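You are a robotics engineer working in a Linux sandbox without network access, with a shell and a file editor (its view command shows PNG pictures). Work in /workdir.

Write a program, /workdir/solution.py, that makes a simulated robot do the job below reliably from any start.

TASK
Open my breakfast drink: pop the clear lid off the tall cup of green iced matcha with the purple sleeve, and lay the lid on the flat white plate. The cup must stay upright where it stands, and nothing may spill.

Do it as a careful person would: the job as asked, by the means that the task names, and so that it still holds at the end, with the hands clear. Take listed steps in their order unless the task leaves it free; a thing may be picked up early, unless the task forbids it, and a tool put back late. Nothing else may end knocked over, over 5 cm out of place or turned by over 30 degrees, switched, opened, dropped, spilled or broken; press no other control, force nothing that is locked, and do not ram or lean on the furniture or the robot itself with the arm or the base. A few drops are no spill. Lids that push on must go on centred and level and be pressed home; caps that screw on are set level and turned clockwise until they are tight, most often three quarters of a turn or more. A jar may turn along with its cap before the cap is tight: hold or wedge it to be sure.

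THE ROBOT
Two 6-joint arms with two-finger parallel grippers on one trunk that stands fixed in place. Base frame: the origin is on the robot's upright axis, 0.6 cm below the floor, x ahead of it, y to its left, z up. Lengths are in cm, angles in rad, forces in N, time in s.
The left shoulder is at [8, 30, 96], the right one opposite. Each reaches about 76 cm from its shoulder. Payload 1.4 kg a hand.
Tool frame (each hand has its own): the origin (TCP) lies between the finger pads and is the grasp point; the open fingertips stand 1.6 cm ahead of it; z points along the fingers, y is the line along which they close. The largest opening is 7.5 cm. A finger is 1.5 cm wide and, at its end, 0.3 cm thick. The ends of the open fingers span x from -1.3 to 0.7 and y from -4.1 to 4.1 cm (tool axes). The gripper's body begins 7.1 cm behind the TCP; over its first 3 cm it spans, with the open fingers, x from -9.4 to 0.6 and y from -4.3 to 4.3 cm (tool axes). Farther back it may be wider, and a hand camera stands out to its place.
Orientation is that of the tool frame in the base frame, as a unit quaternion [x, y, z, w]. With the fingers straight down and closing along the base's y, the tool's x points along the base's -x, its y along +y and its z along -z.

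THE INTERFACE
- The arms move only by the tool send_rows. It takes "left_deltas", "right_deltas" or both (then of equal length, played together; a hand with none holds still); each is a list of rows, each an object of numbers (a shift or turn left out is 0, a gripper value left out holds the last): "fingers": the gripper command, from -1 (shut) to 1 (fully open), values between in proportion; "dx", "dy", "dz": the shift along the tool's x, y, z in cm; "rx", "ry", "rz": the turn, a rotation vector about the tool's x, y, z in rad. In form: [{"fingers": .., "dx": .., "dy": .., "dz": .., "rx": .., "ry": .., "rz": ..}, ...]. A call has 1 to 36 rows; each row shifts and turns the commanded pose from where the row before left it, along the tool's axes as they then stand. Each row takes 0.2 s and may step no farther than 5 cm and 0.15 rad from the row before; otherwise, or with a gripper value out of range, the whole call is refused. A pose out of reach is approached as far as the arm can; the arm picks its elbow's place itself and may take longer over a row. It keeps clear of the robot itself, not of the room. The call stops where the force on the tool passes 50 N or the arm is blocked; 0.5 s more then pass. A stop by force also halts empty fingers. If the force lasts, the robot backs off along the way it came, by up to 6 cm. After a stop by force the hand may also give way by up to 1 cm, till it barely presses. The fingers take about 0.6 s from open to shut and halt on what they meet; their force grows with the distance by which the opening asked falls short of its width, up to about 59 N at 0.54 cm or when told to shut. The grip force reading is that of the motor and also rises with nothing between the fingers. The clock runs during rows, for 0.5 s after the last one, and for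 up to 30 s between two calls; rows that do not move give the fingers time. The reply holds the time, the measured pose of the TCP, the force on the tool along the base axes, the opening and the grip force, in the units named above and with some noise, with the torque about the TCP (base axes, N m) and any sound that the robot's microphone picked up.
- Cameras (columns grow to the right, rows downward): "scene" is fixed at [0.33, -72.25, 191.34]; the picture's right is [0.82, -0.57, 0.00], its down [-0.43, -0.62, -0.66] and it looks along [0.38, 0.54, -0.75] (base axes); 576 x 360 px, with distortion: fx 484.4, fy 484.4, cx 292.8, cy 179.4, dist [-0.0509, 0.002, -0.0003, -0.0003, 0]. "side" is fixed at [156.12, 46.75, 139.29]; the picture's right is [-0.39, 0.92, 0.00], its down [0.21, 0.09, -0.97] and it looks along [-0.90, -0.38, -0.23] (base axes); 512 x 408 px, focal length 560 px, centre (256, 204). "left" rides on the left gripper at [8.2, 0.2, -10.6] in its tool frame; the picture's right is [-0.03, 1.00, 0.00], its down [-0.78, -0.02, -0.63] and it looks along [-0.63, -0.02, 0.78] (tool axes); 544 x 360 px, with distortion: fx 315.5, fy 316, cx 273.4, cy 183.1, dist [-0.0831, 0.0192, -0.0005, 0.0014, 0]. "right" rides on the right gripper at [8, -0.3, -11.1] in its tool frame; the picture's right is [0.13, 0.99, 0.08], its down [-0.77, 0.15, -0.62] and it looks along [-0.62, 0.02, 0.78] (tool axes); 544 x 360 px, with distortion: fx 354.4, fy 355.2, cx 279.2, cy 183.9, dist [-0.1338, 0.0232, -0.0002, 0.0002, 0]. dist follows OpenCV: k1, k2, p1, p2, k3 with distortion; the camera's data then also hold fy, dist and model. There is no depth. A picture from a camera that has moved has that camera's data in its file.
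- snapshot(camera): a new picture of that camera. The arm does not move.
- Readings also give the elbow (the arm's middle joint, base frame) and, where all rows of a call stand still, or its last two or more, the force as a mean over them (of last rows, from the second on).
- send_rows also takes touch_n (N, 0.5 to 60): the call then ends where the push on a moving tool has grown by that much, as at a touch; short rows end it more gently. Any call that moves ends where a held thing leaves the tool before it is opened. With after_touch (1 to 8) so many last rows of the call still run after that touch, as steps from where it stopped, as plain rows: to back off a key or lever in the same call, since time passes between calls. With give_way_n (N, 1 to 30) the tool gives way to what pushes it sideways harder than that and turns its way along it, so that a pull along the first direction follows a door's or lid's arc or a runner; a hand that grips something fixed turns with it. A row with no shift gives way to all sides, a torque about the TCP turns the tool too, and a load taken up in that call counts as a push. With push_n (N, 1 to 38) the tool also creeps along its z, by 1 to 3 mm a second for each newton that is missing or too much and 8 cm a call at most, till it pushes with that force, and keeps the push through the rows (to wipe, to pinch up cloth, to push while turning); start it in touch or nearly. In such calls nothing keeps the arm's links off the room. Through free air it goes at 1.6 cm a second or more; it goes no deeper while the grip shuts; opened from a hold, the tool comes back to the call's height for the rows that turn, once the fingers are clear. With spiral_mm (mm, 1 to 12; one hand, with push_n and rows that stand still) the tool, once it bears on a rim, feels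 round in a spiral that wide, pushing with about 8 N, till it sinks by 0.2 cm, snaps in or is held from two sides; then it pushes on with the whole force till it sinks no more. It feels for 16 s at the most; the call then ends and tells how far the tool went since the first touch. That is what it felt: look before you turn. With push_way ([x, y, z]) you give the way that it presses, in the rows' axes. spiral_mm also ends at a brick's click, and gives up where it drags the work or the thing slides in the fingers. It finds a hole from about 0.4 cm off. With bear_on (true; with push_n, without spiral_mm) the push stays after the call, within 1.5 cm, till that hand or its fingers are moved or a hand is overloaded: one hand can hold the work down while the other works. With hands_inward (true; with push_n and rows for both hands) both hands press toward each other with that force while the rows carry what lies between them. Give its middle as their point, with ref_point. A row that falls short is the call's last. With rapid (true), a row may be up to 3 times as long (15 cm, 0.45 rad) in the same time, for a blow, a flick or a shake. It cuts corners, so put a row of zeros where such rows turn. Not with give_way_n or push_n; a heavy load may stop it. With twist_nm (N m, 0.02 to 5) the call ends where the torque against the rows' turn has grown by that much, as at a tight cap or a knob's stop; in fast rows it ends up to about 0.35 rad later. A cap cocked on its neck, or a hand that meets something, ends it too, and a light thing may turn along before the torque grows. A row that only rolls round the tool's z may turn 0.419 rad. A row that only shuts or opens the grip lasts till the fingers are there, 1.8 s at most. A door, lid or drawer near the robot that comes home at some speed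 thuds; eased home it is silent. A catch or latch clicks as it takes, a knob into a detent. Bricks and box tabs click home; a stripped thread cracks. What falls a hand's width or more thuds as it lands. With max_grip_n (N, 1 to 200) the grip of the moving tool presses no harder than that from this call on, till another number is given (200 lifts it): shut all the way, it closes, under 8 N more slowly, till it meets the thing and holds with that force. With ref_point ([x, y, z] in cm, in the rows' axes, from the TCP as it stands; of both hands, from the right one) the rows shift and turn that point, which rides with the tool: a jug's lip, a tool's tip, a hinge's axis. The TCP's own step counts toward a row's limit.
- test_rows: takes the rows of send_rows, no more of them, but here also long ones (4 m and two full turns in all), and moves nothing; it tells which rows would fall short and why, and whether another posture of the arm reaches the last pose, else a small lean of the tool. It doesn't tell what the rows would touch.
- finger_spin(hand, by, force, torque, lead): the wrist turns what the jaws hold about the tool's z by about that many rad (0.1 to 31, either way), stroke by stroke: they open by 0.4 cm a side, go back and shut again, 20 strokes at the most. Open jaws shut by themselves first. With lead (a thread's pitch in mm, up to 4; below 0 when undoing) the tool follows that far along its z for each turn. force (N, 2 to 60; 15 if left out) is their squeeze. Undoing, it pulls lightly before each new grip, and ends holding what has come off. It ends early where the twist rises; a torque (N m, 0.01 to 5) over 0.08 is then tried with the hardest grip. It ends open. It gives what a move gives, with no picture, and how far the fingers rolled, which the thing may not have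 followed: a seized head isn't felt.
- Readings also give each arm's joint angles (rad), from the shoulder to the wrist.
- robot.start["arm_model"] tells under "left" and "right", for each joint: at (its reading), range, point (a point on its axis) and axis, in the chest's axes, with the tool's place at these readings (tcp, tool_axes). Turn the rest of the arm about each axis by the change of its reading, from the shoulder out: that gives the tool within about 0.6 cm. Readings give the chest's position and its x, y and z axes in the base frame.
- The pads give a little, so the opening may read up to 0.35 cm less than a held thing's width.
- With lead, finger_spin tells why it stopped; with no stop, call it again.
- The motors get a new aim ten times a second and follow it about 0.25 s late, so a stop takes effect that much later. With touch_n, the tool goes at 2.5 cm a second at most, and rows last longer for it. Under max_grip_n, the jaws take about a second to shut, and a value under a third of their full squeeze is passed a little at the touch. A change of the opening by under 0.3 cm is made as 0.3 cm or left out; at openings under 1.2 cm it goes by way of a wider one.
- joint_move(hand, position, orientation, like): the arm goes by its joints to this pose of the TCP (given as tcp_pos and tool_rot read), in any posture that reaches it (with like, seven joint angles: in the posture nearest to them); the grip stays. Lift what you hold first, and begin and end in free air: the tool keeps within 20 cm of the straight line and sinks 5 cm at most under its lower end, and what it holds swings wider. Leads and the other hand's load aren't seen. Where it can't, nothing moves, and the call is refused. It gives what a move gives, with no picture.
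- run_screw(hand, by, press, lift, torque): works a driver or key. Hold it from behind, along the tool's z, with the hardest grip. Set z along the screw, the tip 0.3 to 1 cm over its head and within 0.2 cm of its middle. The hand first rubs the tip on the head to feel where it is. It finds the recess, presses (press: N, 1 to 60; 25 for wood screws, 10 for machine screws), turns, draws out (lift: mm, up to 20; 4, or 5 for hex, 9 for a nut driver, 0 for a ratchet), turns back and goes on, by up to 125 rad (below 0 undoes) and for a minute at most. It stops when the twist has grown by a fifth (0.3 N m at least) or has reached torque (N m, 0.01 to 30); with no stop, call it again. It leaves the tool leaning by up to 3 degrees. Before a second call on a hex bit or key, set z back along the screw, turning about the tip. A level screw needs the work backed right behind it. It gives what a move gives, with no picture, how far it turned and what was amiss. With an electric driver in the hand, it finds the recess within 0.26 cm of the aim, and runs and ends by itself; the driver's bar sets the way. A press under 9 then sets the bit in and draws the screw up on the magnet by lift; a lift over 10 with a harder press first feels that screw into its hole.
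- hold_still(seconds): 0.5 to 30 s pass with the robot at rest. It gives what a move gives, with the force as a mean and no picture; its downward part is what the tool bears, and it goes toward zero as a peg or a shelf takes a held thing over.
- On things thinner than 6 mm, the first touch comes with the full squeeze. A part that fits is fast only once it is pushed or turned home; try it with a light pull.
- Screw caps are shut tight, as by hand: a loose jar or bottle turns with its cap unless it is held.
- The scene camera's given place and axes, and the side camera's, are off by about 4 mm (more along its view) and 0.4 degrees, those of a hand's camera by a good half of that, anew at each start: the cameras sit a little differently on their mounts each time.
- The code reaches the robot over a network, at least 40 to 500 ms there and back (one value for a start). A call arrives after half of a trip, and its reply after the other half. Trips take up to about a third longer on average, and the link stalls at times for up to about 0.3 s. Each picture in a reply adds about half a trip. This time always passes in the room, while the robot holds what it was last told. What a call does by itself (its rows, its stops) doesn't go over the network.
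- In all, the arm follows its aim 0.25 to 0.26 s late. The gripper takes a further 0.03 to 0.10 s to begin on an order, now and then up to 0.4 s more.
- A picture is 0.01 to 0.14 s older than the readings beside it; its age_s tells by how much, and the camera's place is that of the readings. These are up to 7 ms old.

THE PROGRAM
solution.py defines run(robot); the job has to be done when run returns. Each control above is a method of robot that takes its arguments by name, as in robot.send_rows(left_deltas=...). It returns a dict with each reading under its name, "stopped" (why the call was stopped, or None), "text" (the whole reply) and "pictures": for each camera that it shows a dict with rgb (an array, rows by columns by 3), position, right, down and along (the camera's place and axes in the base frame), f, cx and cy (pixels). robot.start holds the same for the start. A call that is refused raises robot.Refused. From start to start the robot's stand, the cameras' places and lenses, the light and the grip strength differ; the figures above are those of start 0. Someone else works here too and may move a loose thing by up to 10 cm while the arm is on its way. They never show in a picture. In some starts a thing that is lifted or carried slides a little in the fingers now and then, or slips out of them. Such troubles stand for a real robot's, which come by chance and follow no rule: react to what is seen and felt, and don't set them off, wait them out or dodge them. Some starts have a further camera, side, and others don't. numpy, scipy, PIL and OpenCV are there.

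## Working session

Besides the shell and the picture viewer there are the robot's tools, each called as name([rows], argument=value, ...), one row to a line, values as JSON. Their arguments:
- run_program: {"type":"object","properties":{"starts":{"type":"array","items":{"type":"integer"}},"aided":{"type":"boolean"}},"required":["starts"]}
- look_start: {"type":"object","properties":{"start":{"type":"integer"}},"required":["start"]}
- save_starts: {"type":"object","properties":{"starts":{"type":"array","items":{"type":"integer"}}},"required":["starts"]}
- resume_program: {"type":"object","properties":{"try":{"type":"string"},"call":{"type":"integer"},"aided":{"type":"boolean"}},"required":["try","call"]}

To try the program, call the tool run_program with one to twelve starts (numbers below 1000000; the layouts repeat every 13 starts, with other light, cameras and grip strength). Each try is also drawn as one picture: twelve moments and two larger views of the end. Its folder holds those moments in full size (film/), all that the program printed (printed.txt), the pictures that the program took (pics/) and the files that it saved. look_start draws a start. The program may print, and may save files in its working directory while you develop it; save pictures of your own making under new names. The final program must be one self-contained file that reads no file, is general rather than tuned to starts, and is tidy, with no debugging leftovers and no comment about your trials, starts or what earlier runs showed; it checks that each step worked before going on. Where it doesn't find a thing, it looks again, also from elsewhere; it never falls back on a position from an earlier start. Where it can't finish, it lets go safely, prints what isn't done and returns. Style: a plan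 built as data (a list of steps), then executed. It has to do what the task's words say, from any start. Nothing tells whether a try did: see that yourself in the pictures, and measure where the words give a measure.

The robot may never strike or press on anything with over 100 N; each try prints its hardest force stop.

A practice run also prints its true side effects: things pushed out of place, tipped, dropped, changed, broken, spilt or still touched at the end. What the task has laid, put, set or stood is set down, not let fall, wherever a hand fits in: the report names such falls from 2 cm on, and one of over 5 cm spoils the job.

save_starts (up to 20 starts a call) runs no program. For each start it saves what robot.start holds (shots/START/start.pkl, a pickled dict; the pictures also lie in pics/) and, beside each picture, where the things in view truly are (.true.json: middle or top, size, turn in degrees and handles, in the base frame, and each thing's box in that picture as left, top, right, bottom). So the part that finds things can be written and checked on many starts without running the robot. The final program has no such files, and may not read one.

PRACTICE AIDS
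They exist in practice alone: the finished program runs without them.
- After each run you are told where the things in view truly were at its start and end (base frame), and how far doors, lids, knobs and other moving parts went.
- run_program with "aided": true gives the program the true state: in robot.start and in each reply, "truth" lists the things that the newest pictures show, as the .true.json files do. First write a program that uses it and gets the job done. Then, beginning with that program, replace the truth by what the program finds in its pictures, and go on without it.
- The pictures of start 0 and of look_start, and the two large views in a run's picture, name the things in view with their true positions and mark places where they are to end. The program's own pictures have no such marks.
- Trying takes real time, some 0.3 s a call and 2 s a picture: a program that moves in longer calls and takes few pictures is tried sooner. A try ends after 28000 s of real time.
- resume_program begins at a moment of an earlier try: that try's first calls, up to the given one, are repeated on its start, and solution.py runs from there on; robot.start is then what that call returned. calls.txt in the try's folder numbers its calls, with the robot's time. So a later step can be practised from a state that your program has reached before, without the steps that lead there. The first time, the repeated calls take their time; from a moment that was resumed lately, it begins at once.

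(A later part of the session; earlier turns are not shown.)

run_program(starts=[3001,3002,3003,3004,3005,3006,3007,3008,3009,3010,3011,3012])

```text
start 3001: the program ran to its end; ended at 142 s after 84 calls; force stops 0; side effects: none; picture: runs/036_start3001/film.png
truly, at the start (base frame, cm): iced matcha cup middle [57.5, -15.6, 99.7], turned 86.0 degrees; side plate middle [52.2, 9.8, 93.3], turned 86.0 degrees; cereal bowl middle [51.3, -61.5, 95.7], turned 104.0 degrees; fork middle [43.3, -26.6, 73.5], turned 176.0 degrees; towel drawer middle [56.2, 46.1, 74.9], slid to 0.0 (shut 0.0, open 38.0); pudding lid middle [65.4, -41.1, 99.5], turned 101.0 degrees; fork middle [43.6, -22.9, 73.5], turned 176.0 degrees; chia pudding cup middle [65.4, -41.1, 95.9], turned 101.0 degrees; white rose middle [74.1, 26.0, 95.2], turned 66.0 degrees; fork middle [43.8, -19.2, 73.5], turned 176.0 degrees
truly, at the end (base frame, cm): iced matcha cup middle [57.7, -15.6, 99.7], turned 85.0 degrees; sip lid middle [51.3, 10.5, 93.8], turned 113.0 degrees; side plate middle [52.2, 9.8, 93.3], turned 86.0 degrees; glass vase middle [70.8, -24.2, 104.6], turned 66.0 degrees; pudding lid middle [65.4, -41.1, 99.5], turned 101.0 degrees; chia pudding cup middle [65.4, -41.1, 95.9], turned 101.0 degrees; fork middle [43.6, -22.9, 73.5], turned 176.0 degrees; fork middle [43.8, -19.2, 73.5], turned 176.0 degrees; fork middle [43.3, -26.6, 73.5], turned 176.0 degrees; cutlery drawer middle [47.1, -10.4, 74.9], slid to 5.45 (shut 0.0, open 38.0); cutlery tray middle [44.2, -13.7, 73.7], turned 86.0 degrees; spoon middle [44.3, -11.9, 73.3], turned 176.0 degrees; paper straw middle [74.8, -5.9, 92.5], turned -165.0 degrees; spoon middle [44.6, -6.8,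 73.3], turned 176.0 degrees; cereal bowl middle [51.3, -61.5, 95.7], turned 104.0 degrees; teaspoon middle [80.8, -40.8, 92.9], turned 174.0 degrees
truly, parts that move: towel drawer slides from 0 (shut) to 380 (open) mm: 0 at the start, 0 to 0 on the way, 0 at the end; cutlery drawer slides from 0 (shut) to 380 (open) mm: 54.5 at the start, 54.5 to 54.5 on the way, 54.5 at the end
Done: the lid lies on the plate and the cup stands upright.

start 3002: the program ran to its end; ended at 135 s after 82 calls; force stops 0; side effects: none; picture: runs/036_start3002/film.png
truly, at the start (base frame, cm): iced matcha cup middle [58.0, -15.4, 101.1], turned 87.0 degrees; side plate middle [52.1, 10.5, 94.5], turned 87.0 degrees; cereal bowl middle [50.8, -61.9, 97.0], turned 131.0 degrees; fork middle [44.0, -27.6, 74.3], turned 177.0 degrees; towel drawer middle [55.7, 47.6, 75.8], slid to 0.0 (shut 0.0, open 38.8); fork middle [44.2, -23.6, 74.3], turned 177.0 degrees; pudding lid middle [66.4, -41.3, 100.9], turned 102.0 degrees; chia pudding cup middle [66.4, -41.3, 97.2], turned 102.0 degrees; spoon middle [45.4, -0.8, 74.1], turned 177.0 degrees; fork middle [44.4, -19.6, 74.3], turned 177.0 degrees; white rose middle [74.8, 27.3, 96.3], turned 54.0 degrees
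truly, at the end (base frame, cm): iced matcha cup middle [58.0, -15.3, 101.1], turned 87.0 degrees; sip lid middle [51.4, 11.2, 95.0], turned 114.0 degrees; side plate middle [52.1, 10.5, 94.5], turned 87.0 degrees; pudding lid middle [66.4, -41.3, 100.9], turned 102.0 degrees; chia pudding cup middle [66.4, -41.3, 97.2], turned 102.0 degrees; glass vase middle [78.2, -18.0, 104.8], turned 115.0 degrees; fork middle [44.2, -23.6, 74.3], turned 177.0 degrees; fork middle [44.0, -27.6, 74.3], turned 177.0 degrees; fork middle [44.4, -19.6, 74.3], turned 177.0 degrees; cutlery drawer middle [47.6, -10.3, 75.8], slid to 5.18 (shut 0.0, open 38.8); cutlery tray middle [44.7, -13.7, 74.5], turned 87.0 degrees; spoon middle [44.8, -11.7, 74.1], turned 177.0 degrees; paper straw middle [72.2, 0.5, 93.7], turned -165.0 degrees; teaspoon middle [81.6, -37.0, 94.2], turned 174.0 degrees; cereal bowl middle [50.8, -61.9, 97.0], turned 131.0 degrees; spoon middle [45.1, -6.2, 74.1], turned 177.0 degrees
truly, parts that move: towel drawer slides from 0 (shut) to 388 (open) mm: 0 at the start, 0 to 0 on the way, 0 at the end; cutlery drawer slides from 0 (shut) to 388 (open) mm: 51.8 at the start, 51.8 to 51.8 on the way, 51.8 at the end
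Done: the lid lies on the plate and the cup stands upright.

start 3003: the program ran to its end; ended at 129 s after 80 calls; force stops 0; side effects: none; picture: runs/036_start3003/film.png
truly, at the start (base frame, cm): iced matcha cup middle [62.8, -18.2, 99.5], turned 86.0 degrees; cutlery drawer middle [57.8, -13.4, 74.7], slid to 0.0 (shut 0.0, open 38.0); side plate middle [57.5, 7.2, 92.9], turned 86.0 degrees; towel drawer middle [61.7, 43.5, 74.7], slid to 0.0 (shut 0.0, open 38.0); sip lid middle [62.8, -18.2, 107.3], turned 86.0 degrees
truly, at the end (base frame, cm): iced matcha cup middle [62.9, -18.2, 99.5], turned 86.0 degrees; sip lid middle [56.9, 7.9, 93.5], turned 112.0 degrees; side plate middle [57.6, 7.2, 92.9], turned 86.0 degrees; pudding lid middle [70.6, -43.8, 99.3], turned 101.0 degrees; chia pudding cup middle [70.6, -43.8, 95.7], turned 101.0 degrees; glass vase middle [85.5, -26.3, 104.0], turned 38.0 degrees; cereal bowl middle [59.8, -58.4, 95.6], turned 82.0 degrees; paper straw middle [81.2, -10.4, 92.2], turned -151.0 degrees; cutlery drawer middle [57.8, -13.4, 74.7], slid to 0.0 (shut 0.0, open 38.0); teaspoon middle [84.3, -41.9, 92.6], turned 153.0 degrees; white rose middle [79.9, 23.3, 94.9], turned 79.0 degrees
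truly, parts that move: cutlery drawer slides from 0 (shut) to 380 (open) mm: 0 at the start, 0 to 0 on the way, 0 at the end; towel drawer slides from 0 (shut) to 380 (open) mm: 0 at the start, 0 to 0 on the way, 0 at the end
Done: the lid lies on the plate and the cup stands upright.

start 3004: the program ran to its end; ended at 154 s after 89 calls; force stops 0; side effects: none; picture: runs/036_start3004/film.png
truly, at the start (base frame, cm): iced matcha cup middle [59.2, -17.2, 99.9], turned 87.0 degrees; side plate middle [53.5, 8.1, 93.3], turned 87.0 degrees; cereal bowl middle [53.4, -66.5, 95.9], turned 63.0 degrees; towel drawer middle [57.0, 44.5, 75.0], slid to 0.0 (shut 0.0, open 38.0); pudding lid middle [67.5, -42.6, 99.7], turned 102.0 degrees; chia pudding cup middle [67.5, -42.6, 96.0], turned 102.0 degrees; white rose middle [75.2, 24.6, 95.3], turned 93.0 degrees
truly, at the end (base frame, cm): iced matcha cup middle [59.3, -17.1, 99.9], turned 86.0 degrees; sip lid middle [52.6, 9.1, 93.8], turned 111.0 degrees; side plate middle [53.5, 8.1, 93.3], turned 87.0 degrees; pudding lid middle [67.5, -42.6, 99.7], turned 102.0 degrees; chia pudding cup middle [67.5, -42.6, 96.0], turned 102.0 degrees; glass vase middle [77.2, -21.9, 103.9], turned 103.0 degrees; paper straw middle [69.5, -5.4, 92.6], turned -168.0 degrees; cutlery drawer middle [54.1, -12.4, 75.0], slid to 0.0 (shut 0.0, open 38.0); teaspoon middle [80.8, -37.8, 93.1], turned -173.0 degrees; white rose middle [75.2, 24.6, 95.3], turned 93.0 degrees; cereal bowl middle [53.4, -66.5, 95.9], turned 63.0 degrees
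truly, parts that move: towel drawer slides from 0 (shut) to 380 (open) mm: 0 at the start, 0 to 0 on the way, 0 at the end; cutlery drawer slides from 0 (shut) to 380 (open) mm: 0 at the start, 0 to 0 on the way, 0 at the end
Done: the lid lies on the plate and the cup stands upright.

start 3005: the program ran to its end; ended at 131 s after 89 calls; force stops 0; side effects: none; picture: runs/036_start3005/film.png
truly, at the start (base frame, cm): iced matcha cup middle [64.5, -21.2, 97.9], turned 84.0 degrees; fork middle [51.9, -32.6, 72.1], turned 174.0 degrees; fork middle [52.3, -28.7, 72.1], turned 174.0 degrees; fork middle [52.8, -24.8, 72.1], turned 174.0 degrees; spoon middle [53.6, -17.0, 71.9], turned 174.0 degrees; cutlery tray middle [53.4, -18.9, 72.4], turned 84.0 degrees; towel drawer middle [66.0, 39.4, 73.5], slid to 0.0 (shut 0.0, open 37.3); spoon middle [54.2, -11.6, 71.9], turned 174.0 degrees; cutlery drawer middle [56.4, -15.8, 73.5], slid to 3.39 (shut 0.0, open 37.3); side plate middle [60.4, 4.0, 91.4], turned 84.0 degrees; spoon middle [54.8, -6.3, 71.9], turned 174.0 degrees; sip lid middle [64.5, -21.2, 105.5], turned 84.0 degrees; white rose middle [83.2, 18.8, 93.3], turned 50.0 degrees; white rose middle [82.2, 25.9, 92.1], turned 96.0 degrees; chia pudding cup middle [71.0, -46.6, 94.1], turned 99.0 degrees
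truly, at the end (base frame, cm): iced matcha cup middle [64.6, -21.2, 97.9], turned 83.0 degrees; sip lid middle [60.1, 4.6, 92.0], turned 108.0 degrees; side plate middle [60.4, 4.0, 91.4], turned 84.0 degrees; pudding lid middle [71.0, -46.6, 97.7], turned 99.0 degrees; glass vase middle [79.1, -27.7, 102.0], turned 48.0 degrees; chia pudding cup middle [71.0, -46.6, 94.1], turned 99.0 degrees; fork middle [52.3, -28.7, 72.1], turned 174.0 degrees; fork middle [51.9, -32.6, 72.1], turned 174.0 degrees; fork middle [52.8, -24.8, 72.1], turned 174.0 degrees; cutlery drawer middle [56.4, -15.8, 73.5], slid to 3.39 (shut 0.0, open 37.3); cutlery tray middle [53.4, -18.9, 72.4], turned 84.0 degrees; spoon middle [53.6, -17.0, 71.9], turned 174.0 degrees; spoon middle [54.2, -11.6, 71.9], turned 174.0 degrees; cereal bowl middle [60.9, -64.5, 93.7], turned 132.0 degrees; white rose middle [83.2, 18.8, 93.3], turned 50.0 degrees; teaspoon middle [86.0, -51.1, 91.2], turned -164.0 degrees
truly, parts that move: towel drawer slides from 0 (shut) to 373 (open) mm: 0 at the start, 0 to 0 on the way, 0 at the end; cutlery drawer slides from 0 (shut) to 373 (open) mm: 33.9 at the start, 33.9 to 33.9 on the way, 33.9 at the end
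Done: the lid lies on the plate and the cup stands upright.

start 3006: the program ran to its end; ended at 125 s after 89 calls; force stops 0; side effects: none; picture: runs/036_start3006/film.png
truly, at the start (base frame, cm): iced matcha cup middle [58.0, -12.1, 100.7], turned 90.0 degrees; side plate middle [50.9, 13.4, 94.0], turned 90.0 degrees; cereal bowl middle [56.0, -55.8, 96.5], turned 86.0 degrees; towel drawer middle [52.8, 50.6, 75.4], slid to 0.0 (shut 0.0, open 38.8); white rose middle [72.8, 31.3, 95.8], turned 61.0 degrees; pudding lid middle [67.6, -37.7, 100.5], turned 105.0 degrees
truly, at the end (base frame, cm): iced matcha cup middle [57.9, -12.1, 100.7], turned 90.0 degrees; sip lid middle [50.7, 14.1, 94.6], turned 115.0 degrees; side plate middle [50.9, 13.4, 94.0], turned 90.0 degrees; pudding lid middle [67.6, -37.7, 100.5], turned 105.0 degrees; chia pudding cup middle [67.6, -37.7, 96.8], turned 105.0 degrees; glass vase middle [77.0, -15.8, 105.2], turned 58.0 degrees; cutlery drawer middle [52.5, -7.5, 75.4], slid to 0.0 (shut 0.0, open 38.8); paper straw middle [70.8, 4.4, 93.3], turned -178.0 degrees; cereal bowl middle [56.0, -55.8, 96.5], turned 86.0 degrees; teaspoon middle [82.8, -34.9, 93.7], turned 107.0 degrees; white rose middle [72.8, 31.3, 95.8], turned 61.0 degrees; clear flower sleeve middle [78.7, 33.1, 95.3], its own corners [[84.3, 20.3, 94.2], [91.5, 45.9, 97.2], [65.3, 45.4, 96.3], [73.3, 20.0, 94.2]], 89% lying open
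truly, parts that move: towel drawer slides from 0 (shut) to 388 (open) mm: 0 at the start, 0 to 0 on the way, 0 at the end; cutlery drawer slides from 0 (shut) to 388 (open) mm: 0 at the start, 0 to 0 on the way, 0 at the end
Done: the lid lies on the plate and the cup stands upright.

start 3007: the program ran to its end; ended at 145 s after 95 calls; force stops 0; side effects: none; picture: runs/036_start3007/film.png
truly, at the start (base frame, cm): iced matcha cup middle [67.1, -5.5, 101.1], turned 90.0 degrees; fork middle [55.4, -18.2, 74.3], turned -180.0 degrees; fork middle [55.4, -14.3, 74.3], turned -180.0 degrees; fork middle [55.4, -10.4, 74.3], turned -180.0 degrees; side plate middle [59.8, 20.0, 94.5], turned 90.0 degrees; spoon middle [55.3, 8.1, 74.1], turned -180.0 degrees; spoon middle [55.4, -2.6, 74.1], turned -180.0 degrees; cutlery tray middle [55.4, -4.6, 74.4], turned 90.0 degrees; spoon middle [55.3, 2.7, 74.1], turned -180.0 degrees; cutlery drawer middle [58.1, -1.0, 75.7], slid to 3.55 (shut 0.0, open 38.9); towel drawer middle [61.3, 57.4, 75.7], slid to 0.0 (shut 0.0, open 38.9); cereal bowl middle [66.1, -49.1, 96.8], turned 54.0 degrees
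truly, at the end (base frame, cm): iced matcha cup middle [67.4, -5.5, 101.1], turned 89.0 degrees; sip lid middle [60.3, 19.7, 95.0], turned 126.0 degrees; side plate middle [59.8, 20.0, 94.5], turned 90.0 degrees; pudding lid middle [77.0, -31.0, 100.9], turned 105.0 degrees; chia pudding cup middle [77.0, -31.0, 97.2], turned 105.0 degrees; glass vase middle [90.4, -8.0, 106.5], turned 68.0 degrees; paper straw middle [77.8, 9.3, 93.7], turned -169.0 degrees; fork middle [55.4, -14.3, 74.3], turned -180.0 degrees; fork middle [55.4, -18.2, 74.3], turned -180.0 degrees; fork middle [55.4, -10.4, 74.3], turned -180.0 degrees; cereal bowl middle [66.1, -49.1, 96.8], turned 54.0 degrees; cutlery drawer middle [58.1, -1.0, 75.7], slid to 3.55 (shut 0.0, open 38.9); cutlery tray middle [55.4, -4.6, 74.4], turned 90.0 degrees; teaspoon middle [95.2, -31.4, 94.2], turned -157.0 degrees
truly, parts that move: cutlery drawer slides from 0 (shut) to 389 (open) mm: 35.5 at the start, 35.5 to 35.5 on the way, 35.5 at the end; towel drawer slides from 0 (shut) to 389 (open) mm: 0 at the start, 0 to 0 on the way, 0 at the end
Done: the lid lies on the plate and the cup stands upright.

start 3008: the program ran to its end; ended at 139 s after 84 calls; force stops 0; side effects: none; picture: runs/036_start3008/film.png
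truly, at the start (base frame, cm): iced matcha cup middle [67.2, -3.3, 100.5], turned 93.0 degrees; side plate middle [58.7, 21.7, 93.9], turned 93.0 degrees; towel drawer middle [58.4, 58.8, 75.3], slid to 0.0 (shut 0.0, open 38.6); cutlery drawer middle [61.5, 1.0, 75.3], slid to 0.0 (shut 0.0, open 38.6)
truly, at the end (base frame, cm): iced matcha cup middle [67.0, -3.2, 100.5], turned 92.0 degrees; sip lid middle [58.8, 21.9, 94.4], turned 121.0 degrees; side plate middle [58.7, 21.7, 93.9], turned 93.0 degrees; glass vase middle [82.8, -6.3, 105.0], turned 95.0 degrees; pudding lid middle [78.2, -28.1, 100.3], turned 108.0 degrees; chia pudding cup middle [78.2, -28.1, 96.6], turned 108.0 degrees; paper straw middle [77.3, 8.9, 93.1], turned 156.0 degrees; teaspoon middle [89.4, -24.4, 93.5], turned 151.0 degrees; cutlery drawer middle [61.5, 1.0, 75.3], slid to 0.0 (shut 0.0, open 38.6); cereal bowl middle [71.0, -50.7, 96.5], turned 96.0 degrees
truly, parts that move: towel drawer slides from 0 (shut) to 386 (open) mm: 0 at the start, 0 to 0 on the way, 0 at the end; cutlery drawer slides from 0 (shut) to 386 (open) mm: 0 at the start, 0 to 0 on the way, 0 at the end
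Done: the lid lies on the plate and the cup stands upright.

start 3009: the program ran to its end; ended at 135 s after 91 calls; force stops 0; side effects: none; picture: runs/036_start3009/film.png
truly, at the start (base frame, cm): iced matcha cup middle [60.0, -8.0, 98.8], turned 95.0 degrees; fork middle [46.8, -22.0, 72.7], turned -175.0 degrees; fork middle [46.5, -18.1, 72.7], turned -175.0 degrees; fork middle [46.1, -14.1, 72.7], turned -175.0 degrees; spoon middle [45.5, -6.2, 72.4], turned -175.0 degrees; cutlery tray middle [45.6, -8.2, 72.8], turned 95.0 degrees; cutlery drawer middle [48.0, -4.5, 74.0], slid to 6.33 (shut 0.0, open 38.0); cereal bowl middle [56.6, -51.8, 94.9], turned 113.0 degrees; spoon middle [45.0, -0.8, 72.4], turned -175.0 degrees; spoon middle [44.6, 4.6, 72.4], turned -175.0 degrees; towel drawer middle [49.6, 52.8, 74.0], slid to 0.0 (shut 0.0, open 38.0); sip lid middle [60.0, -8.0, 106.6], turned 95.0 degrees; side plate middle [50.9, 16.3, 92.3], turned 95.0 degrees; chia pudding cup middle [71.6, -32.1, 95.0], turned 110.0 degrees; white rose middle [68.1, 42.5, 93.0], turned 107.0 degrees; pudding lid middle [71.6, -32.1, 98.6], turned 110.0 degrees
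truly, at the end (base frame, cm): iced matcha cup middle [60.0, -7.9, 98.8], turned 95.0 degrees; sip lid middle [50.4, 16.8, 92.8], turned 118.0 degrees; side plate middle [50.9, 16.3, 92.3], turned 95.0 degrees; pudding lid middle [71.6, -32.1, 98.6], turned 110.0 degrees; chia pudding cup middle [71.6, -32.1, 95.0], turned 110.0 degrees; paper straw middle [72.1, 4.3, 91.6], turned -155.0 degrees; cutlery drawer middle [48.0, -4.5, 74.0], slid to 6.33 (shut 0.0, open 38.0); fork middle [46.5, -18.1, 72.7], turned -175.0 degrees; fork middle [46.1, -14.1, 72.7], turned -175.0 degrees; fork middle [46.8, -22.0, 72.7], turned -175.0 degrees; cutlery tray middle [45.6, -8.2, 72.8], turned 95.0 degrees; cereal bowl middle [56.6, -51.8, 94.9], turned 113.0 degrees; glass vase middle [86.4, -12.1, 104.1], turned 65.0 degrees; spoon middle [45.5, -6.2, 72.4], turned -175.0 degrees; spoon middle [45.0, -0.8, 72.4], turned -175.0 degrees; teaspoon middle [87.4, -31.4, 92.1], turned 179.0 degrees
truly, parts that move: cutlery drawer slides from 0 (shut) to 380 (open) mm: 63.3 at the start, 63.3 to 63.3 on the way, 63.3 at the end; towel drawer slides from 0 (shut) to 380 (open) mm: 0 at the start, 0 to 0 on the way, 0 at the end
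Done: the lid lies on the plate and the cup stands upright.

start 3010: the program ran to its end; ended at 118 s after 81 calls; force stops 0; side effects: none; picture: runs/036_start3010/film.png
truly, at the start (base frame, cm): iced matcha cup middle [55.8, -17.3, 96.7], turned 85.0 degrees; side plate middle [50.9, 7.5, 90.4], turned 85.0 degrees; cereal bowl middle [54.1, -59.3, 92.5], turned 118.0 degrees; pudding lid middle [63.0, -42.4, 96.5], turned 100.0 degrees; chia pudding cup middle [63.0, -42.4, 93.0], turned 100.0 degrees; towel drawer middle [55.4, 42.8, 72.5], slid to 0.0 (shut 0.0, open 37.0); sip lid middle [55.8, -17.3, 104.3], turned 85.0 degrees; white rose middle [73.1, 23.0, 92.3], turned 51.0 degrees; white rose middle [71.8, 30.0, 91.0], turned 98.0 degrees
truly, at the end (base frame, cm): iced matcha cup middle [55.8, -17.4, 96.7], turned 85.0 degrees; sip lid middle [52.2, 7.4, 90.9], turned 110.0 degrees; side plate middle [51.4, 7.2, 90.4], turned 85.0 degrees; glass vase middle [70.4, -19.6, 101.3], turned 49.0 degrees; pudding lid middle [63.0, -42.4, 96.5], turned 100.0 degrees; chia pudding cup middle [63.0, -42.4, 93.0], turned 100.0 degrees; cutlery drawer middle [50.9, -12.5, 72.5], slid to 0.0 (shut 0.0, open 37.0); teaspoon middle [75.1, -37.0, 90.1], turned 114.0 degrees; white rose middle [73.1, 23.0, 92.3], turned 51.0 degrees; cereal bowl middle [54.1, -59.3, 92.5], turned 118.0 degrees; paper straw middle [74.7, -7.1, 89.7], turned -176.0 degrees; clear flower sleeve middle [78.7, 24.2, 91.8], its own corners [[82.9, 11.5, 90.8], [91.8, 35.1, 94.1], [67.4, 37.1, 92.6], [72.4, 12.3, 90.6]], 87% lying open; white rose middle [76.5, 22.5, 92.3], turned 115.0 degrees; white rose middle [74.4, 26.8, 91.0], turned 95.0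 degrees; white rose middle [71.8, 30.0, 91.0], turned 98.0 degrees
truly, parts that move: towel drawer slides from 0 (shut) to 370 (open) mm: 0 at the start, 0 to 0 on the way, 0 at the end; cutlery drawer slides from 0 (shut) to 370 (open) mm: 0 at the start, 0 to 0 on the way, 0 at the end
Done: the lid lies on the plate and the cup stands upright.

start 3011: the program ran to its end; ended at 146 s after 90 calls; force stops 0; side effects: none; picture: runs/036_start3011/film.png
truly, at the start (base frame, cm): iced matcha cup middle [59.9, -9.9, 100.5], turned 94.0 degrees; side plate middle [51.0, 15.0, 93.9], turned 94.0 degrees; towel drawer middle [50.2, 52.3, 75.1], slid to 0.0 (shut 0.0, open 38.8); cereal bowl middle [63.8, -58.0, 96.1], turned 138.0 degrees; white rose middle [71.6, 34.5, 95.6], turned 65.0 degrees
truly, at the end (base frame, cm): iced matcha cup middle [59.9, -9.9, 100.5], turned 94.0 degrees; sip lid middle [51.1, 15.6, 94.4], turned 118.0 degrees; side plate middle [51.0, 15.0, 93.9], turned 94.0 degrees; glass vase middle [76.0, -15.4, 105.7], turned 65.0 degrees; pudding lid middle [71.3, -34.7, 100.3], turned 109.0 degrees; chia pudding cup middle [71.3, -34.7, 96.6], turned 109.0 degrees; paper straw middle [75.6, -1.2, 93.1], turned -127.0 degrees; cutlery drawer middle [54.2, -5.7, 75.1], slid to 0.0 (shut 0.0, open 38.8); white rose middle [71.6, 34.5, 95.6], turned 65.0 degrees; teaspoon middle [86.5, -29.5, 93.5], turned 167.0 degrees; clear flower sleeve middle [77.2, 36.6, 95.1], its own corners [[83.6, 24.3, 93.8], [89.1, 50.2, 97.4], [64.2, 48.5, 96.3], [72.7, 23.3, 94.0]], 88% lying open; white rose middle [75.0, 35.1, 95.5], turned 158.0 degrees; white rose middle [72.3, 38.6, 94.4], turned 103.0 degrees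; cereal bowl middle [63.8, -58.0, 96.1], turned 138.0 degrees
truly, parts that move: towel drawer slides from 0 (shut) to 388 (open) mm: 0 at the start, 0 to 0 on the way, 0 at the end; cutlery drawer slides from 0 (shut) to 388 (open) mm: 0 at the start, 0 to 0 on the way, 0 at the end
Done: the lid lies on the plate and the cup stands upright.

start 3012: the program ran to its end; ended at 143 s after 91 calls; force stops 0; side effects: none; picture: runs/036_start3012/film.png
truly, at the start (base frame, cm): iced matcha cup middle [62.1, -0.2, 101.1], turned 96.0 degrees; side plate middle [52.1, 24.5, 94.4], turned 96.0 degrees; spoon middle [45.8, 11.8, 73.9], turned -174.0 degrees; spoon middle [46.4, 6.4, 73.9], turned -174.0 degrees; cereal bowl middle [64.2, -48.1, 96.6], turned 74.0 degrees; cutlery drawer middle [49.5, 3.0, 75.5], slid to 6.71 (shut 0.0, open 39.0); spoon middle [47.0, 1.1, 73.9], turned -174.0 degrees; sip lid middle [62.2, -0.2, 109.1], turned 96.0 degrees
truly, at the end (base frame, cm): iced matcha cup middle [62.0, -0.1, 101.1], turned 97.0 degrees; sip lid middle [52.2, 24.5, 94.9], turned 130.0 degrees; side plate middle [52.1, 24.5, 94.4], turned 96.0 degrees; pudding lid middle [74.8, -24.6, 100.8], turned 111.0 degrees; chia pudding cup middle [74.8, -24.6, 97.1], turned 111.0 degrees; glass vase middle [83.7, -8.7, 104.9], turned 43.0 degrees; fork middle [48.3, -10.6, 74.0], turned -173.0 degrees; fork middle [48.7, -14.4, 74.0], turned -173.0 degrees; cutlery drawer middle [49.5, 3.0, 75.5], slid to 6.71 (shut 0.0, open 39.0); cutlery tray middle [47.2, -0.8, 74.3], turned 96.0 degrees; teaspoon middle [91.7, -18.9, 94.1], turned -164.0 degrees; cereal bowl middle [64.2, -48.1, 96.6], turned 74.0 degrees; white rose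 middle [71.8, 45.0, 96.0], turned 73.0 degrees; paper straw middle [77.5, 20.0, 93.6], turned 177.0 degrees; spoon middle [45.8, 11.8, 73.9], turned -174.0 degrees; clear flower sleeve middle [77.6, 47.4, 95.6], its own corners [[84.7, 35.3, 94.2], [88.6, 61.7, 97.6], [63.6, 58.6, 96.9], [73.7, 33.8, 94.4]], 88% lying open
truly, parts that move: cutlery drawer slides from 0 (shut) to 390 (open) mm: 67.1 at the start, 67.1 to 67.1 on the way, 67.1 at the end
Done: the lid lies on the plate and the cup stands upright.
```

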